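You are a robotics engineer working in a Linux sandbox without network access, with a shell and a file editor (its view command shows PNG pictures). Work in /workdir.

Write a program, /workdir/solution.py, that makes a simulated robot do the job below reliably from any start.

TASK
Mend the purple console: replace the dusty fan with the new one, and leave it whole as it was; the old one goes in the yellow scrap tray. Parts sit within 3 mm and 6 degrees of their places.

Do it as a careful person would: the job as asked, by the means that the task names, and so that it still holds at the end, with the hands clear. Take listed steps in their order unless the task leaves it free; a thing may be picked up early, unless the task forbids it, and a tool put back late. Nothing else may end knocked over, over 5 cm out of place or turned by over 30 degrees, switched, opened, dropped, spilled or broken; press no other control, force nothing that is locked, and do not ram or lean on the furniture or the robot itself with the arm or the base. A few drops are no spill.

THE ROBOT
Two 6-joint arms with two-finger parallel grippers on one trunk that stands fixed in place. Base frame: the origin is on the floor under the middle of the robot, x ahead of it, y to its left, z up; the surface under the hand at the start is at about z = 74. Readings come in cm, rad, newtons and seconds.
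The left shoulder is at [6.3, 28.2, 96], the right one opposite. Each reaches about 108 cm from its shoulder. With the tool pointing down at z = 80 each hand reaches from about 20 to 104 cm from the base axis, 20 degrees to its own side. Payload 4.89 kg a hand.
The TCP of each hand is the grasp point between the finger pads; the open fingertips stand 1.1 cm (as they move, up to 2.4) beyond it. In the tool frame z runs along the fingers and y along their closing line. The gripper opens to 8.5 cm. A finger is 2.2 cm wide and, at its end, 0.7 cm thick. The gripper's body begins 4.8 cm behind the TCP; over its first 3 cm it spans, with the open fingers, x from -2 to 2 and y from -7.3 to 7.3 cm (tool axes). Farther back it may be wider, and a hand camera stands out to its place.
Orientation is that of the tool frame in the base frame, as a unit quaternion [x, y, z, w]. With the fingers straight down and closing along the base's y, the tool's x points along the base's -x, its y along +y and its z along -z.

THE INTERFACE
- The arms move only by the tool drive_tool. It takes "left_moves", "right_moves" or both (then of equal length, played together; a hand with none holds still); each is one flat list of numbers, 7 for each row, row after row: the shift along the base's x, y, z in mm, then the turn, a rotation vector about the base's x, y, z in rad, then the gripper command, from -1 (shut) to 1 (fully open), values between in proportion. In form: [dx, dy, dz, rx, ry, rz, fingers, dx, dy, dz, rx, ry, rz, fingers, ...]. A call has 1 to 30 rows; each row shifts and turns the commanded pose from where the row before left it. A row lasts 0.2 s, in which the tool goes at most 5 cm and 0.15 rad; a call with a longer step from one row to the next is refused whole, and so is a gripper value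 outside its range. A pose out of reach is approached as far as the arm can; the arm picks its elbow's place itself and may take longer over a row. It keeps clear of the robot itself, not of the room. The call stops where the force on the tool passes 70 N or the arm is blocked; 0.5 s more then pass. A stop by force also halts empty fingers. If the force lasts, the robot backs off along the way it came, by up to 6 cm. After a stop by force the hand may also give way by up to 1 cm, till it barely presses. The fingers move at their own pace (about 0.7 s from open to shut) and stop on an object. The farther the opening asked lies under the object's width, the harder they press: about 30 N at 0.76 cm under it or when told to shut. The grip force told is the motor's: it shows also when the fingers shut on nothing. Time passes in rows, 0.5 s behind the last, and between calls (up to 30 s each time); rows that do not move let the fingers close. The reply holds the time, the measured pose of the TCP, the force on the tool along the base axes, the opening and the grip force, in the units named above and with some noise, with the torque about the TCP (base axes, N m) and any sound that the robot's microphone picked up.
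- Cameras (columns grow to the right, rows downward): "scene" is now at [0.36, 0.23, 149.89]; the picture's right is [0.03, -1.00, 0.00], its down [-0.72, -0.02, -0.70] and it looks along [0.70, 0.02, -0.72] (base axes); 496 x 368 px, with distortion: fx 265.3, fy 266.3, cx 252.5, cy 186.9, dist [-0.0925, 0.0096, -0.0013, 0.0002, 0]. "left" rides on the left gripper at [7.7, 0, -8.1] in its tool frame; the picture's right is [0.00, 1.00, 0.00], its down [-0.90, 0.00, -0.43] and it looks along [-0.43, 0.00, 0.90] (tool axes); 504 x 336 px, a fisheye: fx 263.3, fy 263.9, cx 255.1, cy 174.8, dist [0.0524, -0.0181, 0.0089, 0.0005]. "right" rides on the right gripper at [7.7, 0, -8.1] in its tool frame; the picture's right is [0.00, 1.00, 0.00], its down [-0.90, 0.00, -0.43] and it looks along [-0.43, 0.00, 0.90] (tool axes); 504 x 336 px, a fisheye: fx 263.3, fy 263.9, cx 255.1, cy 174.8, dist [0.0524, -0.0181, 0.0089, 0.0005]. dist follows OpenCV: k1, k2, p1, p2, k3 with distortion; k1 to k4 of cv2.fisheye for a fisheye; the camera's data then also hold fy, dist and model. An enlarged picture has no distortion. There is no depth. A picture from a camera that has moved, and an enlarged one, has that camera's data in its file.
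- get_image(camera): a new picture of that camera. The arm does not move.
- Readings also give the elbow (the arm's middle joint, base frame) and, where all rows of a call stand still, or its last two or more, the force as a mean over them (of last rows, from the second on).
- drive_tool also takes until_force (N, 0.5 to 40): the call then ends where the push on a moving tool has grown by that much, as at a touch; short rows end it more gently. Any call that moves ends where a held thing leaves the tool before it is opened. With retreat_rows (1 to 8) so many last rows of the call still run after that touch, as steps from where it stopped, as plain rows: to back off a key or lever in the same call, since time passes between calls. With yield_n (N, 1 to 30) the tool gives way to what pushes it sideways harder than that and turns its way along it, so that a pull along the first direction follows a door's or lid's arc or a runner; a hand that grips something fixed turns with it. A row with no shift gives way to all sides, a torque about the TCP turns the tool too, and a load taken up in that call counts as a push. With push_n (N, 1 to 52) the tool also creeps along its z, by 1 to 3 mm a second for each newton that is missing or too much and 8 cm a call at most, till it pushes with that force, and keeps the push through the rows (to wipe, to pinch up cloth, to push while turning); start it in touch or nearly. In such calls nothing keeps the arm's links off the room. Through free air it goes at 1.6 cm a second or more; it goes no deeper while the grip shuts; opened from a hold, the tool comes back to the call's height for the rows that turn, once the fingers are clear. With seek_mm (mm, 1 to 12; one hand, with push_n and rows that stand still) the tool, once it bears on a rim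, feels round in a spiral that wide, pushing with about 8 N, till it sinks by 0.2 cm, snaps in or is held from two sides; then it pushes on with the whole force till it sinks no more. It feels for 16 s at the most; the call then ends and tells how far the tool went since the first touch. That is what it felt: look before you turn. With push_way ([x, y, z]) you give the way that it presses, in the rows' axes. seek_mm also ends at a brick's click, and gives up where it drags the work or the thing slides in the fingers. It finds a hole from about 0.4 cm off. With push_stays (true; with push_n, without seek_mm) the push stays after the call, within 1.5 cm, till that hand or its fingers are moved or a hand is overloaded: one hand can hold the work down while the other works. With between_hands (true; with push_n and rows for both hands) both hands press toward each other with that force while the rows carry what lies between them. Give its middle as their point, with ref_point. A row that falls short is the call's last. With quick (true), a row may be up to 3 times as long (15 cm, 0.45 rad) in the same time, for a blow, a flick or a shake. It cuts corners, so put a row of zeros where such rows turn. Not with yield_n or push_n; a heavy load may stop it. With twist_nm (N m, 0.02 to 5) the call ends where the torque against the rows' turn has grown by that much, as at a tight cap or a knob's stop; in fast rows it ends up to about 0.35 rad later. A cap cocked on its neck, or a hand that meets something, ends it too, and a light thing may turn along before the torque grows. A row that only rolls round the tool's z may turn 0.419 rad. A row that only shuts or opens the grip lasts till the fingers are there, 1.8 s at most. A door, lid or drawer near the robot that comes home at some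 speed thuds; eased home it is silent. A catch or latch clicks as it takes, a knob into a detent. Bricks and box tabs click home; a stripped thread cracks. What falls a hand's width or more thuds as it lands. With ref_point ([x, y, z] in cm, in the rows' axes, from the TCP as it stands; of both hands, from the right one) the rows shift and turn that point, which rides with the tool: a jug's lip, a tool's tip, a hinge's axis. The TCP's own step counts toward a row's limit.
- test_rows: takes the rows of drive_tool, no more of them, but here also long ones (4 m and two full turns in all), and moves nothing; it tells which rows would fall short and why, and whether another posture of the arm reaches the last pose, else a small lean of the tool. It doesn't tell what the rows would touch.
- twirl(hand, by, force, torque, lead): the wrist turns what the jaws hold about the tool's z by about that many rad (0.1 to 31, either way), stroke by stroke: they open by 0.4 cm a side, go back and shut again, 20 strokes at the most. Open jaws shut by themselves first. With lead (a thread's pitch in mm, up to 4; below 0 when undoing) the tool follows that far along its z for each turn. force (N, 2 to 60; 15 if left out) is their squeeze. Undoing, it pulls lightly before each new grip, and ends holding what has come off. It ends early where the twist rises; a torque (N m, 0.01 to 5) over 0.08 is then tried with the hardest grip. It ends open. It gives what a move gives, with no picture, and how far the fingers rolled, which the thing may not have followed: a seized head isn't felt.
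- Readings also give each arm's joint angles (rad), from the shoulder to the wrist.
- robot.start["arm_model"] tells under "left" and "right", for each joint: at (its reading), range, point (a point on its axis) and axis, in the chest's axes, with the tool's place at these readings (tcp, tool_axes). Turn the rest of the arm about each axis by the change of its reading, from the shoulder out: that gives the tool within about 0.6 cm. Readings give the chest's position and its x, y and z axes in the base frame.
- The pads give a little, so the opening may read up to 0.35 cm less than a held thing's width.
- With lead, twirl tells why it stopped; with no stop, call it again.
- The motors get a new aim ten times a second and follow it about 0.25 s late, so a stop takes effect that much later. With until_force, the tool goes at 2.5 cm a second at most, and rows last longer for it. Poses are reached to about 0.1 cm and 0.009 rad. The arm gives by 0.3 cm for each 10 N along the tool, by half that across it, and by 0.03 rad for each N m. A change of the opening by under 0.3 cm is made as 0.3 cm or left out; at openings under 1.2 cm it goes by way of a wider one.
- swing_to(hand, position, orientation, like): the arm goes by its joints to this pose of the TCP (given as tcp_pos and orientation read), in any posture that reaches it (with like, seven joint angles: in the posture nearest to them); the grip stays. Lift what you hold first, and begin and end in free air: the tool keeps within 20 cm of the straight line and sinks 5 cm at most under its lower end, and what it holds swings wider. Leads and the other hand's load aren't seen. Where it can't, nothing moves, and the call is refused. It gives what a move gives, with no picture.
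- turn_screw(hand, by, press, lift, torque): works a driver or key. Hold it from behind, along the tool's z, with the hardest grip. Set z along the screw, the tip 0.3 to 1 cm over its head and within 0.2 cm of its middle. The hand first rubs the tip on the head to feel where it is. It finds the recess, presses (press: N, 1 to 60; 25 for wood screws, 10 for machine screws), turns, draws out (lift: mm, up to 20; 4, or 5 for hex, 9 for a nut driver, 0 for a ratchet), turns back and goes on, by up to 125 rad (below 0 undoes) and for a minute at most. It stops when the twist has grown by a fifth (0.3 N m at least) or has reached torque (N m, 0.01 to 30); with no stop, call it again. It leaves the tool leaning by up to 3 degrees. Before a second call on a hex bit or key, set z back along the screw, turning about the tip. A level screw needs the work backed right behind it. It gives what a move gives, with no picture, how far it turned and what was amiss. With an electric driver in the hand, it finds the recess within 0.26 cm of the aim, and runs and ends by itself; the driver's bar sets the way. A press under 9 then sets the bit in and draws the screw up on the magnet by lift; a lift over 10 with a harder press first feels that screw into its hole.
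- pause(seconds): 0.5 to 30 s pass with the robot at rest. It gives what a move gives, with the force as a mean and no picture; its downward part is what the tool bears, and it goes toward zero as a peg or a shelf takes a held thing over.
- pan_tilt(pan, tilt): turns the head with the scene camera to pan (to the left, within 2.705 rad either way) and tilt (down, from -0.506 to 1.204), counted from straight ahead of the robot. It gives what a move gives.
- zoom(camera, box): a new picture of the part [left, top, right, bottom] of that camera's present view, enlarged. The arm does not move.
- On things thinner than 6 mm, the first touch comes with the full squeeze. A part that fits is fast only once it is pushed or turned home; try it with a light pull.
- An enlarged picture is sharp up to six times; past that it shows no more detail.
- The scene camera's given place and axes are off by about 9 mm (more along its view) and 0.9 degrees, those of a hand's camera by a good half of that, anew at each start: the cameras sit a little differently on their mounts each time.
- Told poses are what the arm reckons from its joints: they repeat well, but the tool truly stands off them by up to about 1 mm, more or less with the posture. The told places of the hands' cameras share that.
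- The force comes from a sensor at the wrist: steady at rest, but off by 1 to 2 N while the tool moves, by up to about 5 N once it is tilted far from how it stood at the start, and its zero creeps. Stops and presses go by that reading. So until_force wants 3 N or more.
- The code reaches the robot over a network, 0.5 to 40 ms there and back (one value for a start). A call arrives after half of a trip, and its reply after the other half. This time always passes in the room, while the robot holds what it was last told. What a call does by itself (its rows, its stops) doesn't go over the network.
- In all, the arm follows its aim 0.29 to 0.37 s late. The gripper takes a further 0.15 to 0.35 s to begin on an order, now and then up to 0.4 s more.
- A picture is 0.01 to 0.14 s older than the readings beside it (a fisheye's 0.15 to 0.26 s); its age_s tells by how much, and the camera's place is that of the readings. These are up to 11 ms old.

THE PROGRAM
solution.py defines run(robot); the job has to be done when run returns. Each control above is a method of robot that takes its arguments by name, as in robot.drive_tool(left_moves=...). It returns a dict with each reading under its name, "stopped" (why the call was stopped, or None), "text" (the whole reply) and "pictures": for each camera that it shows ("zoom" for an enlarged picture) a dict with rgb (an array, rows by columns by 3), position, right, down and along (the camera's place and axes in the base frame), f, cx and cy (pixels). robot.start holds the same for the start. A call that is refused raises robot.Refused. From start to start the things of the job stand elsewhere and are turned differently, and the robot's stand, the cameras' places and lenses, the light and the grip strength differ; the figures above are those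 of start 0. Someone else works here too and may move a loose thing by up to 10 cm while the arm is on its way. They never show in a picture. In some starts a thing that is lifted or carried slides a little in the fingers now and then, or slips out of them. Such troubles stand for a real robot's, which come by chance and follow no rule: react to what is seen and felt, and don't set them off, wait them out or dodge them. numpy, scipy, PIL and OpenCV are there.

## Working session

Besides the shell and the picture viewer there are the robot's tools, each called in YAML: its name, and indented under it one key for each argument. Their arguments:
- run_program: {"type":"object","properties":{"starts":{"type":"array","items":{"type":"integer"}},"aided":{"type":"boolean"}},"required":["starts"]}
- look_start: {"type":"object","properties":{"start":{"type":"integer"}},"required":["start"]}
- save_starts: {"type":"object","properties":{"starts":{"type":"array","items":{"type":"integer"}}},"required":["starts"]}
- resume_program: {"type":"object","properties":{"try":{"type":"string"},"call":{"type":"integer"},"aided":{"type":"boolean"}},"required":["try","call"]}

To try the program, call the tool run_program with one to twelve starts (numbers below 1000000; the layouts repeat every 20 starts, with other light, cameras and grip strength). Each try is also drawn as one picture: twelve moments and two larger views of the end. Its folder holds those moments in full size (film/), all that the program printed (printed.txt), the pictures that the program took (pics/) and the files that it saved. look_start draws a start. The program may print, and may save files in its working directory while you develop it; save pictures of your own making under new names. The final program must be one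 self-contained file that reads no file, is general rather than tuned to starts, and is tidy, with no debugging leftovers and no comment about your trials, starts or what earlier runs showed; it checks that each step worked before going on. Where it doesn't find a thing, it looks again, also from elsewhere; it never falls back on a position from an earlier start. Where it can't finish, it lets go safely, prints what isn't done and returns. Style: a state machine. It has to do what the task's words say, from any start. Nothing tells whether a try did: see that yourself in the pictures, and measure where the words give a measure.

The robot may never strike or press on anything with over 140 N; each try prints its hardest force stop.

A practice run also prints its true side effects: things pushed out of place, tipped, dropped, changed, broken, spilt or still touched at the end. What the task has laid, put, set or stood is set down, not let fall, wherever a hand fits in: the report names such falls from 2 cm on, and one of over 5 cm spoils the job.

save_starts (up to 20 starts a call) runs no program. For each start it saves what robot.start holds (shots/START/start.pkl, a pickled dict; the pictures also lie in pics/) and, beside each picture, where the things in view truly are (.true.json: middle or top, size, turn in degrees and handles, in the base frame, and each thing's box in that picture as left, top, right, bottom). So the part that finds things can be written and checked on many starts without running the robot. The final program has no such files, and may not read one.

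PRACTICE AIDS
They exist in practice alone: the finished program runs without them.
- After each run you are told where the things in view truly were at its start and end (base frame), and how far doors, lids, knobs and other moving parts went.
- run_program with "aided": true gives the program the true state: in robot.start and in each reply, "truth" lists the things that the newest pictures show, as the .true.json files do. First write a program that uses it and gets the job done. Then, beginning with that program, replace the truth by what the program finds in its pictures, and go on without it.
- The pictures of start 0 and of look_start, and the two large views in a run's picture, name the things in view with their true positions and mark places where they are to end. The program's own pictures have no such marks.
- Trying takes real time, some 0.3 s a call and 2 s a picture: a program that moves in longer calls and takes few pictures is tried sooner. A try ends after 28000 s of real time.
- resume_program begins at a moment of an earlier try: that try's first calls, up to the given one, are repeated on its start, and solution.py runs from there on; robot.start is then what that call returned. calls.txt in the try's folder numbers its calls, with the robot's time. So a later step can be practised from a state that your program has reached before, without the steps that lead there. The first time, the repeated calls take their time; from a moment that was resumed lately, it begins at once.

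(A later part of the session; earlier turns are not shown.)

```bash
cd /workdir && cat src/c_view.py src/d_things.py
```

```text
# -------------------------------------------------------------------------------------------------
# Pictures, and how shapes are found in them
# -------------------------------------------------------------------------------------------------

FAINT = 0.012  # the relative change of colour per pixel from which on it counts as an edge


def camera_pose(picture):
    axes = np.array([picture["right"], picture["down"], picture["along"]], float).T
    return rigid(picture["position"], Rotation.from_matrix(axes).as_rotvec())


def sample(image, pixels):
    """The image's values at these (column, row) places, of any leading shape."""
    flat = np.asarray(pixels, np.float32).reshape(-1, 2)
    rows = len(flat) // 1024 + 1
    grid = np.zeros((rows * 1024, 2), np.float32)
    grid[:len(flat)] = flat
    values = cv2.remap(image, grid.reshape(rows, 1024, 2), None, cv2.INTER_LINEAR,
                       borderMode=cv2.BORDER_REPLICATE)
    return values.reshape(rows * 1024, -1)[:len(flat)].reshape(*np.shape(pixels)[:-1], image.shape[2])


def doubled(directions):
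    """Unit vectors at twice the angle, so that opposite directions become the same."""
    x, y = directions[..., 0], directions[..., 1]
    return np.stack([x * x - y * y, 2 * x * y], axis=-1)


def edge_field(image):
    """The doubled direction across the edge at each pixel; its length nears 1 on a clear edge."""
    level = cv2.GaussianBlur(image.mean(axis=2), (0, 0), 1.5)[..., None] + 30.0
    gx, gy = (cv2.Sobel(image, cv2.CV_32F, dx, 1 - dx) / (8.0 * level) for dx in (1, 0))
    xx, yy, xy = (cv2.GaussianBlur((a * b).sum(axis=2), (0, 0), 0.7) for a, b in ((gx, gx), (gy, gy), (gx, gy)))
    return np.dstack([xx - yy, 2 * xy]) / (xx + yy + 4 * FAINT ** 2)[..., None]


class View:
    """An enlarged, hence undistorted, picture and the place that it was taken from."""

    def __init__(self, picture, mount):
        self.smooth = cv2.GaussianBlur(np.asarray(picture["rgb"], np.float32), (0, 0), 0.9)
        self.field = edge_field(self.smooth)
        self.f, self.centre = picture["f"], np.array([picture["cx"], picture["cy"]])
        self.told = camera_pose(picture)
        self.camera = self.told @ mount
        self.blinds = []  # the boxes that hide what lies behind them

    def project(self, points):
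        local = (np.asarray(points) - self.camera[:3, 3]) @ self.camera[:3, :3]
        return self.f * local[..., :2] / np.maximum(local[..., 2:], 0.1) + self.centre

    def in_frame(self, pixels):
        return np.all((pixels > 3) & (pixels < np.array(self.smooth.shape[1::-1]) - 4), axis=-1)

    def shows(self, points):
        seen = self.in_frame(self.project(points))
        for T, low, high in self.blinds:
            U = inverse(T)
            eye = carried(U, self.camera[:3, 3])
            rays = carried(U, points) - eye
            rays[np.abs(rays) < 1e-9] = 1e-9
            a, b = (low - eye) / rays, (high - eye) / rays
            enter, leave = np.minimum(a, b).max(-1), np.maximum(a, b).min(-1)
            seen &= ~((enter < leave) & (enter < 0.98) & (leave > 0.0))
        return seen

    def edges(self, shape, T):
        """The points of the shape's edges, their pixels, and the directions along and across them."""
        points = carried(T, shape.points)
        pixels = self.project(points)
        along = self.project(points + 0.01 * shape.tangents @ T[:3, :3].T) - pixels
        along /= np.linalg.norm(along, axis=1, keepdims=True) + 1e-12
        return points, pixels, along, np.c_[along[:, 1], -along[:, 0]]

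    def colour(self, T, spots):
        return np.median(sample(self.smooth, self.project(carried(T, spots))), axis=0)

    def plan(self, middle, radius, density):
        """The level plane round middle as seen from above: its points, their colours, which are seen."""
        span = np.arange(-int(radius * density), int(radius * density) + 1) / density
        points = np.stack([*np.meshgrid(span, span), np.zeros((len(span),) * 2)], axis=-1) + middle
        pixels = self.project(points)
        shrink = self.f / np.linalg.norm(middle - self.camera[:3, 3]) / density
        image = cv2.GaussianBlur(self.smooth, (0, 0), max(0.3, 0.4 * shrink))
        return points, sample(image, pixels), self.in_frame(pixels)


class Match:
    """A shape's visible edge points in a view, each paired with the best edge within reach pixels."""

    def __init__(self, view, shape, T, reach):
        points, pixels, along, across = view.edges(shape, T)
        facing = np.sum((view.camera[:3, 3] - points) * (shape.normals @ T[:3, :3].T), axis=1) > 0
        twins = view.project(points + np.outer(shape.to_twin, T[:3, 2]))
        wall = np.abs(np.sum((twins - pixels) * across, axis=1))
        blurred_together = facing & (wall < 4.0) & ((shape.to_twin > 0) | (wall > 0.8))
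        keep = view.shows(points) & (facing | (shape.to_twin <= 0)) & ~blurred_together
        self.points, self.groups, self.across = shape.points[keep], shape.groups[keep], across[keep]

        steps = np.arange(-reach - 1.5, reach + 1.51, 0.5)
        spots = pixels[keep][:, None] + steps[:, None] * self.across[:, None]
        strip = np.mean([sample(view.smooth, spots + k * along[keep][:, None]) for k in range(-2, 3)], axis=0)
        slope = np.linalg.norm(strip[:, 4:] - strip[:, :-4], axis=2) / 2
        level = np.mean(strip[:, 5:-1] + strip[:, 1:-5], axis=2) / 2
        inner, steps = slope[:, 1:-1], steps[3:-3]
        contrast = inner / (level + 30.0) * ((inner >= slope[:, :-2]) & (inner > slope[:, 2:]))
        merit = contrast / (contrast + 0.05) * np.exp(-0.5 * (steps / (0.7 * reach)) ** 2)
        rows, best = np.arange(len(merit)), merit.argmax(axis=1)
        before, here, after = (slope[rows, best + k] for k in range(3))
        nudge = np.clip(0.25 * (before - after) / np.minimum(before - 2 * here + after, -1e-6), -0.25, 0.25)
        self.found = pixels[keep] + (steps[best] + nudge)[:, None] * self.across
        self.firmness = np.clip((contrast[rows, best] - FAINT) / 0.05, 0.0, 1.0)

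    def errors(self, view, T):
        return np.sum((view.project(carried(T, self.points)) - self.found) * self.across, axis=1)


def fit(view, shape, guess, spread, pivot=None, reaches=(10, 7, 5, 3, 2, 2)):
    """The shape's pose near a guess; spread holds the likely shifts and turns in pivot's axes.

    Blur makes bright things look larger, so each group of edges may also move outward as a whole.
    """
    pivot = guess @ pose(z=shape.face) if pivot is None else pivot
    rest, groups = inverse(pivot) @ guess, np.unique(shape.groups)
    stiffness = np.concatenate([spread, np.full(len(groups), 0.4)]) ** -2.0
    q = np.zeros(len(stiffness))

    def place(q):
        return pivot @ rigid(q[:3], q[3:6]) @ rest

    for reach in reaches:
        match = Match(view, shape, place(q), reach)
        errors = match.errors(view, place(q))
        slopes = np.array([(match.errors(view, place(q[:6] + 1e-4 * e)) - errors) / 1e-4 for e in np.eye(6)]).T
        slopes = np.hstack([slopes, match.groups[:, None] == groups])
        errors, step = errors + slopes[:, 6:] @ q[6:], np.zeros(len(q))
        for _ in range(5):
            misfit = (errors + slopes @ step) / (0.3 * reach)
            weights = match.firmness / (1.0 + misfit ** 2) ** 2 / (0.5 * reach) ** 2
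            normal = slopes.T @ (weights[:, None] * slopes) + np.diag(stiffness)
            step = -np.linalg.solve(normal, slopes.T @ (weights * errors) + stiffness * q)
        q += step
    return place(q)


def agreement(view, shape, T):
    """How well the picture bears out the shape's upper edges, from 0 to 1; the worst edge counts most."""
    points, pixels, _, across = view.edges(shape, T)
    upper = shape.to_twin <= 0
    seen = view.shows(points) & upper
    if seen.sum() < 0.4 * upper.sum() or T[2, 2] < 0.8:
        return 0.0
    match = np.sum(sample(view.field, pixels) * doubled(across), axis=1)
    groups = [seen & (shape.groups == g) for g in np.unique(shape.groups)]
    means = [match[group].mean() for group in groups if group.sum() >= 6]
    return (np.mean(means) + np.min(means)) / 2


def candidates(view, shape, guess, radius, heights, density=4):
    """Rough level poses at which the shape's top face may lie within radius of a guess, best first."""
    on_face = shape.points[:, 2] == shape.face
    half = int(np.ceil(shape.radius * density)) + 1
    yaws = np.linspace(0, shape.period, int(np.radians(shape.period) * shape.radius / 0.5), endpoint=False)
    templates = []
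    for yaw in yaws:
        T, template = pose(yaw=yaw), np.zeros((2 * half + 1, 2 * half + 1, 2), np.float32)
        columns, rows = np.round(carried(T, shape.points[on_face])[:, :2] * density + half).astype(int).T
        np.add.at(template, (rows, columns), doubled(carried(T, shape.normals[on_face])) / on_face.sum())
        templates.append(template)
    found = []
    for z in heights:
        middle = np.array([guess[0, 3], guess[1, 3], z + shape.face])
        points, image, seen = view.plan(middle, radius + half / density, 2 * density)
        field = cv2.GaussianBlur(edge_field(image) * seen[..., None], (0, 0), 1.2)[::2, ::2].copy()
        for yaw, template in zip(yaws, templates):
            scores = cv2.matchTemplate(field, template, cv2.TM_CCORR)
            for _ in range(3):
                _, score, _, (column, row) = cv2.minMaxLoc(scores)
                x, y, _ = points[2 * (row + half), 2 * (column + half)]
                found.append((score, x, y, z, yaw))
                cv2.circle(scores, (column, row), 2 * density, -1.0, -1)
    return [pose(*place) for _, *place in sorted(found, reverse=True)[:400]]


def mount_from(sightings, T, z_spread):
    """The hand camera's true place on its mount and the level pose, near T, of the cover that it saw.

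    Each sighting is a view and the cover's pose as fitted to that view alone.
    Also gives the misfit that is left, in pixels.
    """
    marks = []
    for view, seen_at in sightings:
        points = COVER.points[view.shows(carried(seen_at, COVER.points)) & (COVER.to_twin <= 0)][::4]
        marks.append((view, points, view.project(carried(seen_at, points))))
    spread = np.array([0.6, 0.6, 1.2, 0.015, 0.015, 0.015, 5.0, 5.0, z_spread, 20.0])

    def errors(q):
        mount, cover, misses = rigid(q[:3], q[3:6]), T @ pose(*q[6:]), []
        for view, points, pixels in marks:
            local = carried(inverse(view.told @ mount) @ cover, points)
            misses.append((view.f * local[:, :2] / local[:, 2:] + view.centre - pixels).ravel())
        return np.concatenate([q / spread] + misses)

    q = least_squares(errors, np.zeros(10), x_scale=spread).x
    return rigid(q[:3], q[3:6]), T @ pose(*q[6:]), np.sqrt(np.mean(errors(q)[10:] ** 2))


# -------------------------------------------------------------------------------------------------
# The things of the job
# -------------------------------------------------------------------------------------------------


def purple(r, g, b):
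    return (r > 1.1 * g) & (b > 1.25 * g + 3)


def teal(r, g, b):
    return (g > 1.3 * r + 5) & (b > 1.2 * r + 5) & (g > 0.75 * b)


def yellow(r, g, b):
    return (r > 1.7 * b + 10) & (g > 1.4 * b + 5)


def green(r, g, b):
    return (g > 1.25 * r + 5) & (g > 1.15 * b + 3)


def blue(r, g, b):
    return (b > 1.1 * r) & (b > 1.05 * g)


def pale(r, g, b):
    return (max(r, g, b) < 1.55 * min(r, g, b)) & (g > 25)


def spots(xs, ys, z):
    return np.array([(x, y, z) for x in xs for y in ys], float)


def walls(size, thickness):
    hx, hy, z = size[0] / 2, size[1] / 2, size[2]
    return [((-hx, -hy, 0), (thickness - hx, hy, z)), ((hx - thickness, -hy, 0), (hx, hy, z)),
            ((-hx, -hy, 0), (hx, thickness - hy, z)), ((-hx, hy - thickness, 0), (hx, hy, z))]


def post(x, y, radius, height):
    return (x - radius, y - radius, 0), (x + radius, y + radius, height)


class Thing:
    """Something to be found by its shape, and by a colour that shows at some spots on it."""

    def __init__(self, name, shape, colour, colour_spots, solids=None):
        self.name, self.shape, self.colour, self.colour_spots = name, shape, colour, colour_spots
        self.solids = np.array(solids or [shape.box(None)[1:]], float)
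        self.holder = self.relative = None
        self.trusted = False  # whether it is taken to be where the hand camera last saw it

    @property
    def pose(self):
        return self.relative if self.holder is None else self.holder.pose @ self.relative

    def put(self, T, holder=None):
        """Note the thing's pose, and the case or tray with which it moves."""
        self.holder, self.relative = holder, T if holder is None else inverse(holder.pose) @ T

    def boxes(self):
        return [] if self.relative is None else [(self.pose, low, high) for low, high in self.solids]

    def covers(self, T, margin=0.0):
        return self.relative is not None and bool(over(T[:3, 3], self.shape.box(self.pose), margin))

    def has_its_colour(self, view, T):
        return bool(self.colour(*view.colour(T, self.colour_spots)))


class Part(Thing):
    """A thing that is handled.

    seat is its pose in the case, and clipped says that it snaps in there. Each of grips is
    (x, y, yaw) of the tool in the part's frame, best first; the fingertips then end at the height
    tips over its underside, and width apart. It is laid aside this far to the left of the case.
    """

    def __init__(self, name, shape, colour, colour_spots, seat, width, tips, grips, aside, clipped=False):
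        super().__init__(name, shape, colour, colour_spots)
        self.seat, self.width, self.tips, self.grips, self.aside = seat, width, tips, grips, aside
        self.clipped = self.fast = clipped


def make_case():
    board, heat_sink = ((-6.0, -8.5, 0), (6.0, 8.5, 0.6)), ((-2.8, -6.5, 0), (2.8, -0.3, 3.1))
    solids = walls(CASE.size, 0.5) + [board, heat_sink]
    for side in (-1, 1):
        solids += [post(3.7 * side, 3.6, 0.4, 2.4), post(3.7 * side, 3.6, 0.2, 3.0),
                   post(0.0, 7.24 * side, 0.4, 3.2), post(0.0, 7.24 * side, 0.2, 3.9)]
    return Thing("case", CASE, blue, spots((-5.0, -3.3, 3.3, 5.0), (-7.2, 0.3, 1.2, 6.0, 7.0), 0.6), solids)


def make_tray():
    solids = walls(TRAY.size, 0.4) + [((-5.6, -5.6, 0), (5.6, 5.6, TRAY_FLOOR))]
    return Thing("scrap tray", TRAY, yellow, spots((-4.5, 0, 4.5), (-4.5, 4.5), 1.5), solids)


def make_fan(name, hub_colour):
    # The first grip keeps the fingers off the bracket's posts, which stand beside the fan's middle.
    grips = [(0, -2.0, 90), (0, -1.0, 90), (0, 0, 90), (0, 0, 0), (-1.2, 0, 0), (1.2, 0, 0), (0, 1.0, 90)]
    return Part(name, FAN, hub_colour, spots((-0.25, 0.25), (-0.25, 0.25), 1.8),
                seat=pose(0, 3.6, 0.6), width=5.6, tips=0.95, grips=grips, aside=-6.0)


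def make_bracket():
    return Part("fan bracket", BRACKET, pale, spots((-2.5, -1, 0, 1, 2.5), (0,), 0.7),
                seat=pose(0, 3.6, 2.4), width=1.6, tips=0.17,
                grips=[(x, 0, 0) for x in (0, -1.2, 1.2, -2.4, 2.4, -3.4, 3.4)], aside=0.0, clipped=True)


def make_duct():
    return Part("air duct", DUCT, pale, spots((-2.3, 2.3), (-6, -3, 0, 6.5), 0.9),
                seat=pose(0, 0, 3.2), width=5.8, tips=0.16,
                grips=[(0, y, 90) for y in (0, -1.5, 1.5, -3, 3, -5, 5)], aside=13.0)


def make_cover():
    return Part("cover", COVER, purple, spots((-5, -4, 4, 5), (-6, -2, 2, 6), 2.75),
                seat=pose(0, 0, 1.8), width=4.24, tips=3.0,
                grips=[(0, y, 90) for y in (0, -2.5, 2.5)], aside=-19.0, clipped=True)


TRAY_FLOOR = 0.4
LYING = (1.0, 1.0, 0.08, 0.003, 0.003, 0.2)  # spreads for fit: level, at a known height
LOOSE = (1.0, 1.0, 0.7, 0.12, 0.12, 0.2)  # anyhow
GRIPPED = (0.6, 0.15, 0.5, 0.008, 0.15, 0.03)  # between the pads, in the tool's axes
CONVINCING, CERTAIN = 0.5, 0.7  # agreements from which on a shape counts as seen, and no better is sought


def best_of(view, thing, poses):
    """Of these poses, the one that the picture bears out best, or None if it bears out none."""
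    rated = [(agreement(view, thing.shape, T), T) for T in poses if thing.has_its_colour(view, T)]
    rating, T = max(rated, key=lambda pair: pair[0], default=(0.0, None))
    return T if rating > CONVINCING else None


def recognise(view, thing, guess, radius, heights, spread):
    """The thing's pose: at the guess, or else within radius of it and near one of these heights."""
    shape = thing.shape

    def refined(rough):
        T = fit(view, shape, fit(view, shape, rough, LYING, reaches=(12, 8)), spread)
        return [T] + [fit(view, shape, T @ move, spread, reaches=(3, 3, 2, 2)) for move in shape.look_alikes]

    T = best_of(view, thing, refined(guess))
    if T is None or agreement(view, shape, T) < CERTAIN:
        starts = []
        for rough in candidates(view, shape, guess, radius, heights):
            fresh = all(shape.offset(rough, other) > 0.9 for other in starts)
            if len(starts) < 8 and fresh and thing.has_its_colour(view, rough):
                starts.append(rough)
        T = best_of(view, thing, [T for rough in [guess] + starts for T in refined(rough)])
    if T is None:
        return None
    return T @ pose(yaw=wrapped(yaw_of(T), yaw_of(guess), shape.period) - yaw_of(T))


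def recognise_gripped(view, part, tool, held):
    """The part's pose in the tool's frame: as it was held, or as it has slid between the pads."""
    slides = [rigid((x, 0, z), (0, turn, 0)) for x in (-0.7, 0, 0.7) for z in (0, 0.6) for turn in (-0.15, 0, 0.15)]
    for tries in ([np.eye(4)], slides):
        T = best_of(view, part, [fit(view, part.shape, tool @ slide @ held, GRIPPED, tool) for slide in tries])
        if T is not None:
            return inverse(tool) @ T
    return None


def largest_patch(points, mask):
    """The x and y of the points in the largest patch of a plan's mask, or None."""
    count, labels, stats, _ = cv2.connectedComponentsWithStats(mask.astype(np.uint8))
    if count < 2:
        return None
    return points[labels == 1 + stats[1:, cv2.CC_STAT_AREA].argmax()][:, :2].astype(np.float32)


def patch_pose(patch, z):
    """The level pose of the smallest rectangle round a patch, y along its length, and its sides."""
    (x, y), (a, b), angle = cv2.minAreaRect(patch)
    return pose(x, y, z, wrapped(angle + 90 * (a > b), 0, 180)), sorted((a, b))
```

```bash
cd /workdir && cat src/e_hand.py
```

```text
# -------------------------------------------------------------------------------------------------
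# Hands and cameras
# -------------------------------------------------------------------------------------------------

FULL_OPENING = 8.5


class Mishap(Exception):
    """A step didn't go as it should; it can be tried again."""


def tip_reach(gap):
    """How far the fingertips stand beyond the TCP."""
    return np.interp(gap, [0.0, 4.0, 6.0, FULL_OPENING], [2.42, 2.26, 1.9, 1.1])


def finger_points(gap, reach):
    """Points throughout the ends of both fingers, in the tool's frame."""
    return np.array([(x, side * (gap / 2 + depth * (0.7 + 0.3 * back)), reach - back)
                     for side in (-1, 1) for x in np.linspace(-1.1, 1.1, 6)
                     for depth in (0.0, 0.5, 1.0) for back in np.arange(0.0, 3.1, 0.5)])


def heading(tool):
    """The tool's yaw, counted within the range of the wrist."""
    return wrapped(yaw_of(tool @ DOWN), 25.0)


def steps(A, B, length):
    """Tool poses along the straight line after A up to B, at most length and 0.14 rad apart."""
    a, b = heading(A), heading(B)
    upright = pose(yaw=-a) @ A
    lean = turn_of(pose(yaw=-b) @ B @ inverse(upright))
    way = B[:3, 3] - A[:3, 3]
    count = 1 + int(max(np.linalg.norm(way) / length, (np.radians(abs(b - a)) + np.linalg.norm(lean)) / 0.14))
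    poses = []
    for t in np.arange(1, count + 1) / count:
        poses.append(pose(yaw=a + t * (b - a)) @ rigid(turn=t * lean) @ upright)
        poses[-1][:3, 3] = A[:3, 3] + t * way
    return poses


class Hand:
    """One arm and its gripper. Rows are steps from the last commanded pose, kept here as aim."""

    def __init__(self, robot, side, listen):
        self.robot, self.side, self.listen = robot, side, listen
        self.read(robot.start)
        self.aim, self.opening = self.pose, FULL_OPENING
        self.load_width = 0.0

    def read(self, reply):
        turn = Rotation.from_quat(reply[f"{self.side}_orientation"]).as_rotvec()
        self.pose = rigid(reply[f"{self.side}_tcp_pos"], turn)
        self.force = np.array(reply[f"{self.side}_ft_force"], float)
        self.gap = reply[f"{self.side}_finger_gap"]

    def holds(self):
        return self.load_width > 0 and abs(self.gap - self.load_width) < 0.5

    def drive(self, poses, **options):
        """Go through these poses; gives the reason if the arm was stopped on the way."""
        stopped = None
        while poses and not stopped:
            rows, aim = [], self.aim
            for T in poses[:30]:
                rows += [*10 * (T[:3, 3] - aim[:3, 3]), *turn_of(T @ inverse(aim)), 2 * self.opening / FULL_OPENING - 1]
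                aim = T
            try:
                reply = self.robot.drive_tool(**{f"{self.side}_moves": [float(v) for v in rows]}, **options)
            except self.robot.Refused as refusal:
                raise Mishap(f"a move was refused: {refusal}") from None
            self.read(reply)
            stopped, poses = reply["stopped"], poses[30:]
            self.aim = self.pose if stopped else aim
            for line in reply["text"].splitlines():
                if line.startswith("heard"):
                    self.listen(line)
        if self.load_width and not self.holds():
            raise Mishap("it is not between the fingers")
        return stopped

    def follow(self, poses):
        stopped = self.drive(poses)
        if stopped:
            raise Mishap(stopped)

    def move(self, goal, length=4.0):
        self.follow(steps(self.aim, goal, length))

    def settle(self, goal, length=4.0, tolerance=0.15):
        """Come to rest at the goal, correcting by the measured pose. Only for use in free air."""
        for _ in range(3):
            self.follow(steps(self.aim, goal, length) + [goal, goal])
            if close(self.pose, goal, tolerance, 0.5):
                return
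            self.aim = self.pose
        if not close(self.pose, goal, 0.5, 2.0):
            raise Mishap("the hand doesn't get there")

    def feel(self, goal, force, length=0.2):
        """Go toward the goal till the push has grown by force; tells whether it did."""
        return bool(self.drive(steps(self.aim, goal, length), until_force=force))

    def weigh(self):
        """The mean force on the tool at rest."""
        self.follow([self.aim] * 3)
        return self.force

    def open(self, opening):
        self.opening, self.load_width = opening, 0.0
        self.drive([self.aim])

    def grip(self, width):
        self.open(0.0)
        self.load_width = width
        if not self.holds():
            raise Mishap("the fingers didn't close on it")

    def boxes(self):
        tip, inner = tip_reach(self.gap), self.gap / 2 - 0.05
        boxes = [((-3.0, -8.0, -20.0), (3.0, 8.0, -4.6))]
        for half_width, outer, back, front in ((1.25, inner + 1.5, tip - 4, tip + 0.1), (2.0, 8.0, -6.0, tip - 3.4)):
            boxes += [((-half_width, inner, back), (half_width, outer, front)),
                      ((-half_width, -outer, back), (half_width, -inner, front))]
        return [(self.pose, np.array(low), np.array(high)) for low, high in boxes]


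class Camera:
    def __init__(self, robot, name):
        self.robot, self.name = robot, name
        self.lens = robot.start["pictures"][name]
        self.height, self.width = np.shape(self.lens["rgb"])[:2]
        self.mount = np.eye(4)  # its true place, seen from where it is told to be

    def pixel(self, x, y):
        """Roughly where the ray (x, y, 1) falls in the camera's own picture."""
        slope = max(np.hypot(x, y), 1e-6)
        scale = self.lens["f"] * (np.arctan(slope) / slope if self.lens["model"] == "fisheye" else 1.0)
        return self.lens["cx"] + scale * x, self.lens["cy"] + scale * y

    def look(self, told=None, points=None):
        """A view of these points from where the camera is told to be, or else of all that it sees."""
        box = np.array([0, 0, self.width, self.height])
        if points is not None:
            local = carried(inverse(told @ self.mount), points)
            rays = np.clip(local[:, :2] / np.maximum(local[:, 2:], 1.0), -1.2, 1.2)
            a, b, c, d = (self.pixel(x, y) for x in (rays[:, 0].min(), rays[:, 0].max())
                          for y in (rays[:, 1].min(), rays[:, 1].max()))
            low = np.clip([max(a[0], b[0]), max(a[1], c[1])], 0, box[2:] - 60)
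            box = np.concatenate([low, np.clip([min(c[0], d[0]), min(b[1], d[1])], low + 60, box[2:])])
        reply = self.robot.zoom(camera=self.name, box=[int(round(v)) for v in box])
        return View(reply["pictures"]["zoom"], self.mount)
```

```bash
cd /workdir && cat src/z_job.py | head -330
```

```text
# -------------------------------------------------------------------------------------------------
# The job
# -------------------------------------------------------------------------------------------------

TABLE_HEIGHT = 74.0  # roughly; a touch on the cover gives the true heights
LEFT_REST = pose(42.0, 48.0, 104.0) @ DOWN
TRAVEL_HEIGHT = 11.0  # of the empty hand's TCP over the mat
CLEARANCE = 1.2  # of a carried part over what it passes
MOUTH = 1.0  # at this height over its seat a part touches nothing yet
TRIES = 7  # for each step

# The left fingertips, leaning by 30 degrees, against the front of the case, in the case's frame.
BRACE = pose(-8.25, 0.0, 2.65) @ rigid(turn=(0, np.radians(-30), 0)) @ DOWN
BRACE_OPENING = 5.0

# Yaw, sideways shift and height of the right hand's looks at the cover that calibrate its camera.
CALIBRATION_LOOKS = [(0, 0, 17), (0, 6, 9), (0, -6, 9), (90, -6, 14), (90, 5, 9)]


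class State(Enum):
    SURVEY = auto()     # find the mat and what stands on it with the scene camera
    CALIBRATE = auto()  # measure the console, and how the hand camera sits on its mount
    PREPARE = auto()    # make sure of where the step's part is to go
    INSPECT = auto()    # find the part, and see whether the step is done
    GRIP = auto()
    UNCLIP = auto()     # pull a clipped part off
    LIFT = auto()
    PARK = auto()       # lay the part on the table
    SCRAP = auto()      # lay it in the tray
    FIT = auto()        # set it into the case
    PRESS = auto()      # push a part that sits in place into its clips
    RECOVER = auto()
    FINISH = auto()
    GIVE_UP = auto()
    END = auto()


class Repair:
    """The state machine. Each state is the method of its name, which returns the next state."""

    def __init__(self, robot):
        self.robot = robot
        self.left, self.right = Hand(robot, "left", self.listen), Hand(robot, "right", self.listen)
        self.head, self.eye = Camera(robot, "scene"), Camera(robot, "right")
        self.eye_in_tool = inverse(self.right.pose) @ camera_pose(self.eye.lens)

        self.mat, self.case, self.tray = Thing("mat", MAT, teal, None), make_case(), make_tray()
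        self.cover, self.duct, self.bracket = make_cover(), make_duct(), make_bracket()
        self.old_fan, self.new_fan = make_fan("dusty fan", pale), make_fan("new fan", green)
        self.things = [self.mat, self.case, self.tray, self.cover, self.duct, self.bracket, self.old_fan, self.new_fan]

        layers = [self.cover, self.duct, self.bracket]
        self.plan = [(part, State.PARK) for part in layers] + [(self.old_fan, State.SCRAP)]
        self.plan += [(part, State.FIT) for part in [self.new_fan] + layers[::-1]]
        self.step, self.tries = 0, [0] * len(self.plan)
        self.mat_top = TABLE_HEIGHT + MAT.size[2]
        self.grip_pose = self.held = None  # the tool in the part's frame; the held part in the tool's
        self.calibrated = self.pressed = False

    @property
    def part(self):
        return self.plan[self.step][0]

    @property
    def task(self):
        return self.plan[self.step][1]

    def run(self):
        state = State.SURVEY
        while state is not State.END:
            try:
                state = getattr(self, state.name.lower())()
            except Mishap as mishap:
                print(f"{state.name.lower()}, {self.part.name}: {mishap}")
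                self.tries[self.step] += 1
                state = State.RECOVER if self.tries[self.step] < TRIES else State.GIVE_UP

    def listen(self, sounds):
        for word in sounds.replace(",", " ").split():
            if self.part.clipped and word in ("snap", "pop"):
                self.part.fast = word == "snap"

    # ----- The states -----

    def survey(self):
        self.left.move(LEFT_REST)
        for pan in (None, 0.0, 0.5, -0.5):
            if pan is not None:
                self.right.move(pose(45.0, -40.0, 104.0) @ DOWN)
                self.robot.pan_tilt(pan=pan, tilt=0.8)
            if self.survey_mat():
                return State.CALIBRATE
        raise Mishap("no purple console is in sight")

    def calibrate(self):
        cover, sightings = self.cover, []
        for yaw, aside, height in CALIBRATION_LOOKS:
            self.travel(self.viewpoint(cover.pose, cover.pose[2, 3] + COVER.face + height, yaw, aside), 0.0)
            view = self.look(cover, margin=2.5 if sightings else 5.0)
            view.blinds = self.right.boxes()
            T = recognise(view, cover, cover.pose, 6.0, cover.pose[2, 3] + np.arange(-2.0, 2.1), LOOSE)
            if T is None:
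                raise Mishap("the hand camera doesn't show it")
            sightings.append((view, T))
            self.eye.mount, T, misfit = mount_from(sightings, cover.pose, 0.2)
            cover.put(T)
        if misfit > 1.5:
            raise Mishap("its pictures disagree")

        on_vent = self.tool_at(cover.pose @ pose(z=COVER.size[2] + tip_reach(0.0), yaw=90))
        self.right.settle(raised(on_vent, 1.5))
        if not self.right.feel(raised(on_vent, -1.5), 4.0, 0.15):
            raise Mishap("the fingers don't touch it")
        rise = self.right.pose[2, 3] - on_vent[2, 3]
        self.eye.mount, T, _ = mount_from(sightings, raised(cover.pose, rise), 0.001)
        self.mat_top = T[2, 3] - cover.seat[2, 3]
        self.mat.put(levelled(self.mat.pose, self.mat_top - MAT.size[2]))
        self.note(cover, T)
        self.calibrated = True
        return State.PREPARE

    def prepare(self):
        target = {State.SCRAP: self.tray, State.FIT: self.case}.get(self.task)
        if target and not target.trusted and not self.cover.fast:
            self.hunt(target)
        self.pressed = False
        return State.INSPECT

    def inspect(self):
        part = self.part
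        if part.relative is None:
            self.hunt(part)
        for _ in range(5):
            self.grip_pose, opening = self.best_grip(part)
            above = self.standoff(part.pose @ self.grip_pose)
            self.travel(above, opening)
            holder = part.holder
            view = self.look(part, holder, margin=2.0 if part.trusted else 4.0)
            if holder and not self.cover.fast and not self.sight(holder, view):
                self.hunt(holder)
            elif not self.sight(part, view):
                self.hunt(part)
            elif self.step_done():
                return self.advance()
            elif self.task is State.FIT and self.seated(part) and not self.pressed:
                return State.PRESS
            elif close(self.standoff(part.pose @ self.best_grip(part)[0]), above, 1.5, 15.0):
                return State.GRIP
        raise Mishap("it doesn't stay where it was seen")

    def grip(self):
        part, right = self.part, self.right
        self.grip_pose, opening = self.best_grip(part)
        tool = part.pose @ self.grip_pose
        right.opening = opening
        right.settle(tool @ pose(z=-3.5), tolerance=0.07)
        if right.feel(tool, 6.0, 0.5):
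            raise Mishap("the fingers met something on the way down")
        self.held = inverse(right.pose) @ part.pose
        right.grip(part.width)
        return State.UNCLIP if part.fast else State.LIFT

    def unclip(self):
        part, left, right = self.part, self.left, self.right
        start, tries = right.aim, self.tries[self.step]
        if part is self.cover:
            self.brace(aside=(0.0, 4.0, -4.0)[tries % 3], squeeze=min(0.3 + 0.1 * tries, 0.6))
        unloaded = right.weigh()[2]
        for _ in range(8):
            right.move(raised(right.aim, 0.15))
            if not part.fast:
                break
        if part.fast and unloaded - right.weigh()[2] > 4.0:
            right.move(start, 0.2)
            raise Mishap("it doesn't come off")
        part.fast = False
        if part is self.cover:
            right.move(raised(start, right.aim[2, 3] - start[2, 3]))
            self.unbrace()
        return State.LIFT

    def lift(self):
        part, right = self.part, self.right
        from_case, start = part.holder is self.case, right.aim
        if right.feel(raised(start, 1.0), 5.0, 0.3):
            right.move(start, 0.3)
            if not (part.clipped and self.seated(part)):
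                raise Mishap("it sticks")
            part.fast = True
            return State.UNCLIP if self.task is State.PARK else self.let_go()
        self.uncover(part)
        self.look_at_load()
        if self.task is State.FIT and (from_case or not self.grip_suits_seat()):
            return State.PARK
        return self.task

    def park(self):
        spot = self.free_spot(self.part)
        self.carry(levelled(pose(spot[0, 3], self.part.pose[1, 3]), 0.0) @ pose(yaw=yaw_of(spot)), spot)
        self.set_down(spot)
        self.let_go()
        if self.task is State.FIT:
            # What lies under this part in the case may have been disturbed: see to that again.
            self.tries[self.step] += 1
            if self.tries[self.step] >= TRIES:
                return State.GIVE_UP
            self.step -= 1
        return State.PREPARE

    def scrap(self):
        self.carry(self.place_in_tray())
        self.look_at_load(self.tray)
        self.set_down(self.place_in_tray())
        return self.let_go()

    def fit(self):
        part, right = self.part, self.right
        seat = self.case.pose @ part.seat
        self.carry(pose(part.pose[0, 3], seat[1, 3], 0.0, yaw_of(seat)) if part.pose[0, 3] < seat[0, 3] - 12 else seat, seat)
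        for _ in range(3):
            if right.feel(raised(self.aim_at_seat(), MOUTH), 5.0, 0.4):
                raise Mishap("something is in its way")
            tool = self.aim_at_seat()
            right.settle(raised(tool, MOUTH), tolerance=0.05)
            right.feel(raised(tool, -0.5), 4.0, 0.15)
            if self.load_seated():
                break
            right.drive([right.aim] * 3, push_n=8.0, seek_mm=4.0)
            right.aim = right.pose
            if self.load_seated():
                break
            right.move(raised(right.aim, MOUTH), 0.5)
        else:
            raise Mishap("it doesn't go in")
        if part.clipped and not part.fast:
            self.push_home()
        return self.let_go()

    def press(self):
        part = self.part
        on_top = part.pose @ pose(z=part.shape.size[2] + tip_reach(0.0), yaw=part.grips[0][2])
        self.right.open(0.0)
        self.right.settle(raised(self.tool_at(on_top), 0.8))
        self.pressed = True
        if self.right.feel(raised(self.right.aim, -1.3), 4.0, 0.15):
            self.push_home()
        return State.INSPECT

    def recover(self):
        right = self.right
        self.case.trusted = self.tray.trusted = False
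        self.unbrace()
        if not self.calibrated:
            right.move(raised(right.aim, 5.0))
            return State.SURVEY
        right.drive([right.aim] * 3) if not right.load_width else self.wait_for_fingers()
        if right.holds() and not self.part.fast:
            right.feel(raised(right.aim, MOUTH), 8.0, 0.3)
            self.look_at_load()
            return State.PARK
        if right.load_width and not right.holds():
            self.note(self.part, levelled(right.pose @ self.held, (right.pose @ self.held)[2, 3]))
            self.part.trusted = False
            right.load_width = 0.0
        elif right.load_width:
            self.let_go()
        return State.PREPARE

    def finish(self):
        self.right.move(raised(self.right.aim, 12.0))
        print("The new fan is in, the console is closed, and the dusty fan lies in the scrap tray.")
        return State.END

    def give_up(self):
        for action in (self.unbrace, self.lay_down_anywhere, lambda: self.right.move(raised(self.right.aim, 12.0))):
            try:
                action()
            except Mishap as mishap:
                print(f"while stopping: {mishap}")
        verbs = {State.PARK: "take out", State.SCRAP: "scrap", State.FIT: "fit"}
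        print("Not done: " + ", ".join(f"{verbs[task]} the {part.name}" for part, task in self.plan[self.step:]))
        return State.END

    # ----- What is known -----

    def advance(self):
        if self.step + 1 == len(self.plan):
            return State.FINISH
        self.step += 1
        return State.PREPARE

    def step_done(self):
        part = self.part
        if self.task is State.PARK:
            return not self.case.covers(part.pose, part.shape.radius) and part.holder is None
        if self.task is State.SCRAP:
            return self.tray.covers(part.pose, -2.0) and part.pose[2, 3] < self.mat_top + TRAY_FLOOR + 0.4
        return self.seated(part) and part.fast == part.clipped

    def seated(self, part):
        return part.shape.offset(part.pose, self.case.pose @ part.seat) < 0.3

    def note(self, thing, T):
        """Note where a thing has been seen."""
        if thing is self.cover and thing.fast:
            self.case.put(levelled(T, self.mat_top))
        holders = [h for h in (self.case, self.tray) if isinstance(thing, Part) and h.covers(T)]
        thing.put(T, *holders[:1])
        thing.trusted = True

    def uncover(self, part):
        """Taking a part out of the case lays bare the next one, which is expected in its seat."""
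        if self.task is State.PARK:
            beneath = self.plan[self.step + 1][0]
            if beneath.relative is None:
                beneath.put(self.case.pose @ beneath.seat, self.case)

    def ground(self, part, T):
        """The height at which a part would lie flat here."""
        if self.case.covers(T):
            return self.mat_top + part.seat[2, 3]
        if self.tray.covers(T):
            return self.mat_top + TRAY_FLOOR
        return min((self.mat_top, self.mat_top - MAT.size[2]), key=lambda z: abs(z - T[2, 3]))

    def solids(self, but):
        table = (pose(z=self.mat_top - MAT.size[2]), np.array([-200, -200, -5]), np.array([200, 200, 0]))
        return [table] + [box for thing in self.things if thing is not but for box in thing.boxes()]
```

```bash
cd /workdir && cat src/z_job.py | tail -n +331; cat tools/debug_tail.py tools/build.py
```

```text
    # ----- Looking -----

    def survey_mat(self):
        """Rough places of the mat and the things on it; tells whether the console was seen."""
        view = self.head.look()
        points, image, seen = view.plan(np.array([70.0, 0.0, self.mat_top]), 60.0, 2)
        patch = largest_patch(points, cv2.dilate((teal(*image.transpose(2, 0, 1)) & seen).astype(np.uint8), None))
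        if patch is None or not 30 < patch_pose(patch, 0.0)[1][1] < 70:
            return False
        self.mat.put(patch_pose(patch, self.mat_top - MAT.size[2])[0])
        view = self.head.look(view.told, MAT.corners(self.mat.pose, 10.0))
        for thing, z in ((self.cover, self.cover.seat[2, 3]), (self.tray, 0.0), (self.new_fan, 0.0)):
            middle = np.array([*self.mat.pose[:2, 3], self.mat_top + z + 0.7 * thing.shape.face])
            points, image, seen = view.plan(middle, MAT.radius, 6)
            patch = largest_patch(points, thing.colour(*image.transpose(2, 0, 1)) & seen & over(points, MAT.box(self.mat.pose)))
            thing.relative = None
            if patch is not None:
                T = patch_pose(patch, self.mat_top + z)[0]
                thing.put(T if thing is self.cover else pose(*T[:3, 3], yaw_of(self.mat.pose)))
        return self.cover.relative is not None

    def look(self, *things, margin=1.5):
        points = np.vstack([thing.shape.corners(thing.pose, margin) for thing in things if thing])
        return self.eye.look(self.right.pose @ self.eye_in_tool, points)

    def blinds(self, thing):
        others = [other for other in self.things if other not in (thing, self.mat) and other.trusted]
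        return self.right.boxes() + [box for other in others for box in other.boxes()]

    def sight(self, thing, view, guess=None, radius=5.0):
        """Look for a thing in a view, and note its pose; tells whether it was seen."""
        guess = thing.pose if guess is None else guess
        view.blinds = self.blinds(thing)
        if not isinstance(thing, Part):
            T = recognise(view, thing, levelled(guess, self.mat_top), radius, [self.mat_top], LYING)
        else:
            T = recognise(view, thing, guess, radius, self.mat_top + np.arange(-0.7, 5.0, 0.9), LOOSE)
            if T is not None and thing.shape.offset(T, levelled(T, self.ground(thing, T))) < 0.2:
                T = fit(view, thing.shape, levelled(T, self.ground(thing, T)), LYING, reaches=(4, 3, 2))
        if T is None:
            return False
        if thing is self.duct and self.task is State.PARK and thing.holder and not thing.trusted:
            self.orient_case(T)
        self.note(thing, T)
        return True

    def orient_case(self, duct):
        """Case and cover look the same either way round; the duct's opening shows the fan's end."""
        if abs(wrapped(yaw_of(duct) - yaw_of(self.case.pose))) > 90:
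            self.case.put(self.case.pose @ pose(yaw=180))
            self.cover.put(self.cover.pose @ pose(yaw=180))

    def hunt(self, thing):
        """Search for a thing from higher up: where it was, round about there, and along the mat."""
        last = self.mat.pose if thing.relative is None else thing.pose
        places = [(last, 0, 0, 0), (last, 0, 0, 90), (last, 0, 13, 0), (last, 0, -13, 0), (last, -13, 0, 0)]
        places += [(self.mat.pose, x, y, 0) for x in (0, -20) for y in (-18, 0, 18)]
        far_edge = MAT.corners(self.mat.pose)[:, 0].max()
        for T, x, y, yaw in places:
            guess = pose(min(T[0, 3] + x, far_edge - 7.0), T[1, 3] + y, self.mat_top, yaw_of(last))
            self.travel(self.viewpoint(guess, self.mat_top + 20.0, yaw), FULL_OPENING)
            area = carried(guess, spots((-14, 14), (-14, 14), 0.0))
            if self.sight(thing, self.eye.look(self.right.pose @ self.eye_in_tool, area), guess, 13.0):
                return
        self.tries[self.step] += 2
        raise Mishap(f"the {thing.name} is nowhere to be seen")

    def look_at_load(self, target=None):
        """Measure how the part sits in the fingers and, in the same picture, where its target is."""
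        part, right = self.part, self.right
        right.follow([right.aim] * 2)
        part.put(right.pose @ self.held)
        view = self.look(part, target)
        view.blinds = right.boxes()
        held = recognise_gripped(view, part, right.pose, self.held)
        if held is None:
            raise Mishap("it isn't seen in the fingers")
        self.held = held
        part.put(right.pose @ held)
        if target and not self.sight(target, view):
            raise Mishap(f"the {target.name} isn't where it was")

    def aim_at_seat(self):
        """The tool's pose that puts the held part into its seat. The cover hides the case."""
        self.look_at_load(None if self.part is self.cover else self.case)
        if not self.grip_suits_seat():
            raise Mishap("it has slid too far in the fingers")
        return self.case.pose @ self.part.seat @ inverse(self.held)

    def load_seated(self):
        """Whether the held part is down in its seat, or rests on its clips."""
        part = self.part
        self.look_at_load(None if part is self.cover else self.case)
        rest = 0.12 if part.clipped and not part.fast else 0.0
        return part.shape.offset(part.pose, raised(self.case.pose @ part.seat, rest)) < 0.25

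    # ----- Choosing poses -----

    def tool_at(self, T):
        """The tool pointing down onto a pose, the way round that keeps its camera toward the robot."""
        return T @ pose(yaw=wrapped(yaw_of(T), 10.0, 180) - yaw_of(T)) @ DOWN

    def viewpoint(self, T, z, yaw, aside=0.0):
        """A pose of the tool at height z from which its camera sees T clear of the fingers."""
        ahead = 7.7 - 0.2 * (z + 8.1 - T[2, 3])
        return pose(T[0, 3], T[1, 3], z, yaw) @ pose(ahead, aside) @ DOWN

    def standoff(self, tool):
        return tool @ pose(z=-max(6.0, self.mat_top + TRAVEL_HEIGHT - tool[2, 3]))

    def clashes(self, part, tool, opening):
        """How many points of the open fingers would be in something other than the part."""
        points = carried(tool, finger_points(opening, tip_reach(part.width)))
        return int(np.sum(headroom(points, self.solids(but=part), 0.1) < -0.12))

    def best_grip(self, part):
        """The tool's pose in the part's frame and the opening that leave the fingers most room."""
        options = []
        for rise, play in ((0.0, 1.3), (0.0, 0.7), (0.3, 0.7)):
            for x, y, yaw in part.grips:
                tool = self.tool_at(part.pose @ pose(x, y, part.tips + rise + tip_reach(part.width), yaw))
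                options.append((self.clashes(part, tool, part.width + play), len(options), tool, part.width + play))
        _, _, tool, opening = min(options, key=lambda option: (option[0], option[1] % len(part.grips), option[1]))
        return inverse(part.pose) @ tool, opening

    def grip_suits_seat(self):
        tool = self.case.pose @ self.part.seat @ inverse(self.held)
        return -tool[2, 2] > np.cos(np.radians(15)) and not self.clashes(self.part, tool, self.part.width + 0.5)

    def free_spot(self, part):
        """A place on the table before the mat with room round the part for the fingers."""
        yaw, table = yaw_of(self.case.pose), self.mat_top - MAT.size[2]
        front = MAT.corners(self.mat.pose)[:, 0].min() - 2.5 - part.shape.corners(pose(yaw=yaw))[:, 0].max()
        shifts = sorted(((x, y) for x in (0, -4, -8) for y in range(-30, 31, 2)), key=lambda s: abs(s[1]) - 3 * s[0])
        taken = [thing.shape.box(thing.pose) for thing in self.things[1:] if thing is not part and thing.boxes()]
        for x, y in shifts:
            spot = pose(front + x, self.case.pose[1, 3] + part.aside + y, table, yaw)
            free = not any(over(part.shape.underside(spot), box, 3.0).any() for box in taken)
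            if free and abs(spot[1, 3] - self.mat.pose[1, 3]) < MAT.size[1] / 2 + 3:
                return spot
        raise Mishap("there is no room on the table")

    def place_in_tray(self):
        """The middle of the tray's floor, with the held part square to the tray."""
        yaw = wrapped(yaw_of(self.tray.pose), yaw_of(self.part.pose), 90)
        return pose(self.tray.pose[0, 3], self.tray.pose[1, 3], self.mat_top + TRAY_FLOOR, yaw)

    # ----- Moving -----

    def travel(self, goal, opening):
        """Take the empty hand to a goal high over the work."""
        right = self.right
        low = self.mat_top + TRAVEL_HEIGHT - right.aim[2, 3]
        if low > 0.5:
            right.move(right.aim @ pose(z=-low), 2.5)
        right.opening = opening
        right.settle(goal)

    def carry(self, *stations):
        """Take the held part by way of these poses, at a clearance over whatever is beneath."""
        right, part = self.right, self.part
        path = [right.aim]
        for station in stations:
            path += steps(path[-1], levelled(station, part.pose[2, 3]) @ inverse(self.held), 2.0)
        load = np.vstack([part.shape.underside(self.held), finger_points(part.width, tip_reach(part.width))[::7]])
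        solids = self.solids(but=part)
        needed = np.array([T[2, 3] + CLEARANCE - headroom(carried(T, load), solids, 1.5).min() for T in path])
        rows_apart = np.abs(np.subtract.outer(np.arange(len(path)), np.arange(len(path))))
        heights = np.max(needed - 2.0 * np.maximum(rows_apart - 1, 0), axis=1)
        heights[0] = max(heights[0], path[0][2, 3])
        path = [raised(T, z - T[2, 3]) for T, z in zip(path, heights)]
        right.move(path[0], 1.5)
        right.follow([T for A, B in zip(path, path[1:]) for T in steps(A, B, 3.0)])

    def set_down(self, spot):
        """Lower the held part onto a spot till it touches."""
        right = self.right
        self.look_at_load()
        tool = spot @ inverse(self.held)
        if right.feel(raised(tool, 0.7), 5.0, 0.5) or not right.feel(raised(tool, -1.2), 4.0, 0.2):
            raise Mishap("it doesn't come to rest where it should")

    def push_home(self):
        """Push down till the part's clips snap in."""
        right, start = self.right, self.right.aim
        for force in (26.0, 40.0):
            right.feel(raised(start, -0.035 * force - 0.4), force, 0.12)
            right.move(raised(start, right.pose[2, 3] - start[2, 3]), 0.3)
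            if self.part.fast:
                return

    def let_go(self):
        part, right = self.part, self.right
        self.note(part, right.pose @ self.held)
        roomy = not self.clashes(part, right.pose, part.width + 1.1)
        right.open(part.width + (1.1 if roomy else 0.6))
        return State.INSPECT

    def wait_for_fingers(self):
        self.right.read(self.robot.pause(seconds=1.0))

    def lay_down_anywhere(self):
        """Lower what is held onto whatever is beneath, and open the fingers."""
        if self.right.holds():
            self.right.feel(raised(self.right.aim, -10.0), 4.0, 0.3)
            self.let_go()

    def brace(self, aside, squeeze):
        """Clamp the case between the left fingertips and the right hand's hold on the cover."""
        left, right = self.left, self.right
        front = levelled(self.case.pose, self.mat_top)
        front = front @ pose(yaw=wrapped(yaw_of(front), 0, 180) - yaw_of(front))
        left.opening = BRACE_OPENING
        left.move(front @ pose(-10.0, aside, 12.0) @ BRACE)
        left.move(front @ pose(-3.5, aside, 3.0) @ BRACE)
        left.settle(front @ pose(-1.5, aside, 0.0) @ BRACE, 1.0, 0.08)
        if not left.feel(front @ pose(1.5, aside, 0.0) @ BRACE, 4.0, 0.15):
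            raise Mishap("the left hand doesn't touch the case")
        push = pose(*squeeze * front[:2, 0])
        left.move(push @ left.aim)
        right.move(inverse(push) @ right.aim)

    def unbrace(self):
        """Take the left hand back from the case to its resting place."""
        left = self.left
        if left.aim[2, 3] < self.mat_top + 8.0:
            left.move(pose(x=-1.5) @ left.aim, 0.75)
            left.move(pose(-9.0, 0.0, 12.0) @ left.aim)
        if not close(left.aim, LEFT_REST, 1.0, 5.0):
            left.move(LEFT_REST)


def run(robot):
    Repair(robot).run()


# ===== practice-only hooks (not part of the final program) =====
import pickle as _pk, time as _tm, traceback as _tb
_LOG = open('log.txt', 'w'); _REC = []; _S = dict(t=0, n=0, truth={}, pic=-1)
def _log(*a): print(*a, file=_LOG, flush=True)
def _ps(T):
    if T is None: return 'None'
    r = np.degrees(turn_of(pose(yaw=-yaw_of(T)) @ T))
    return f'({T[0,3]:.2f} {T[1,3]:.2f} {T[2,3]:.2f} y{yaw_of(T):.1f} t{r[0]:.1f},{r[1]:.1f})'
_NAMES = {'case': 'console case', 'cover': 'console cover', 'scrap tray': 'yellow scrap tray'}
def _tr(name):
    t = _S['truth'].get(_NAMES.get(name, name))
    return '' if not t else f"TRUE {t['centre'][0]} {t['centre'][1]} {t['foot_top_z'][0]} y{wrapped(t['yaw']+90):.0f} t{t['tilt']}"
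class _Robot:
    def __init__(s, r): s.r = r; s.start = r.start; s.Refused = r.Refused
    def __getattr__(s, name):
        f = getattr(s.r, name)
        def call(**k):
            try: r = f(**k)
            except s.Refused as e:
                _log('REFUSED', name, e); raise
            _S['n'] += 1; _S['t'] = r.get('time_s', _S['t'])
            if 'truth' in r and r['pictures']: _S['truth'] = {t['name']: t for t in r['truth']}
            if name == 'zoom': _S['pic'] += 1; _S['last'] = r['pictures']['zoom']
            if name == 'drive_tool':
                side = 'left' if 'left_moves' in k else 'right'
                T = rigid(r[side + '_tcp_pos'], Rotation.from_quat(r[side + '_orientation']).as_rotvec())
                extra = [l for l in r['text'].split('\n') if not l.startswith(('time', 'left', 'right', 'chest', 'head', 'stopped in', 'truth'))]
                st = r['stopped'] or ''
                _log(f"   #{_S['n']} {_S['t']:.1f} {side[0]}{len(k[side+'_moves'])//7}", {a: b for a, b in k.items() if 'moves' not in a} or '', _ps(T @ DOWN), 'F', r[side + '_ft_force'], 'g', r[side + '_finger_gap'], 'TOUCH' if 'as much as' in st else st, extra or '')
            return r
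        return call
def _groups(view, shape, T):
    points, pixels, _, across = view.edges(shape, T); seen = view.shows(points) & (shape.to_twin <= 0)
    m = np.sum(sample(view.field, pixels) * doubled(across), axis=1)
    return '/'.join(f'{m[seen&(shape.groups==g)].mean():.2f}' for g in np.unique(shape.groups) if (seen & (shape.groups == g)).sum() >= 6)
def _keep(kind, view, thing, guess, T, **more):
    _REC.append(dict(kind=kind, pic=_S['pic'], call=_S['n'], cam={k: v for k, v in _S['last'].items() if k != 'rgb'}, camera=view.camera, blinds=view.blinds, name=thing.name, guess=guess, T=T, truth=_S['truth'], **more))
_recognise, _gripped, _mount = recognise, recognise_gripped, mount_from
def recognise(view, thing, guess, radius, heights, spread):
    t = _tm.process_time(); T = _recognise(view, thing, guess, radius, heights, spread)
    _keep('free', view, thing, guess, T, radius=radius, heights=heights, spread=spread)
    _log(f"  see p{_S['pic']} {thing.name}", _ps(T), '' if T is None else f'a={agreement(view, thing.shape, T):.2f} {_groups(view, thing.shape, T)}', f'{_tm.process_time()-t:.1f}s', _tr(thing.name))
    return T
def recognise_gripped(view, part, tool, held):
    H = _gripped(view, part, tool, held); T = None if H is None else tool @ H
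    _keep('held', view, part, tool @ held, T, tool=tool)
    _log(f"  held p{_S['pic']} {part.name}", _ps(T), '' if T is None else f'slid {_ps(inverse(held) @ H)} a={agreement(view, part.shape, T):.2f} {_groups(view, part.shape, T)}', _tr(part.name))
    return H
def mount_from(*a):
    M, T, e = _mount(*a); _log('  mount', np.round(M[:3, 3], 2), np.round(turn_of(M), 4), _ps(T), f'misfit {e:.2f}')
    return M, T, e
def _wrap(name):
    f = getattr(Repair, name)
    def g(self):
        _log(f"{name.upper()} {self.part.name} step {self.step} #{_S['n']} t={_S['t']}")
        try: return f(self)
        except Mishap as e:
            _log('!! MISHAP', e); raise
    setattr(Repair, name, g)
for _s in State:
    if _s is not State.END: _wrap(_s.name.lower())
def run(robot):
    try: Repair(_Robot(robot)).run()
    except Exception:
        _log(_tb.format_exc()); print(_tb.format_exc()[-900:])
    _pk.dump(_REC, open('rec.pkl', 'wb')); print('t', _S['t'], 'calls', _S['n'], 'pics', _S['pic'] + 1)
import glob,sys
s=''.join(open(f).read() for f in sorted(glob.glob('/workdir/src/[a-z]_*.py')))
if 'debug' in sys.argv: s+=open('/workdir/tools/debug_tail.py').read()
compile(s,'solution.py','exec')
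open('/workdir/solution.py','w').write(s); print(len(s.splitlines()),'lines')
```

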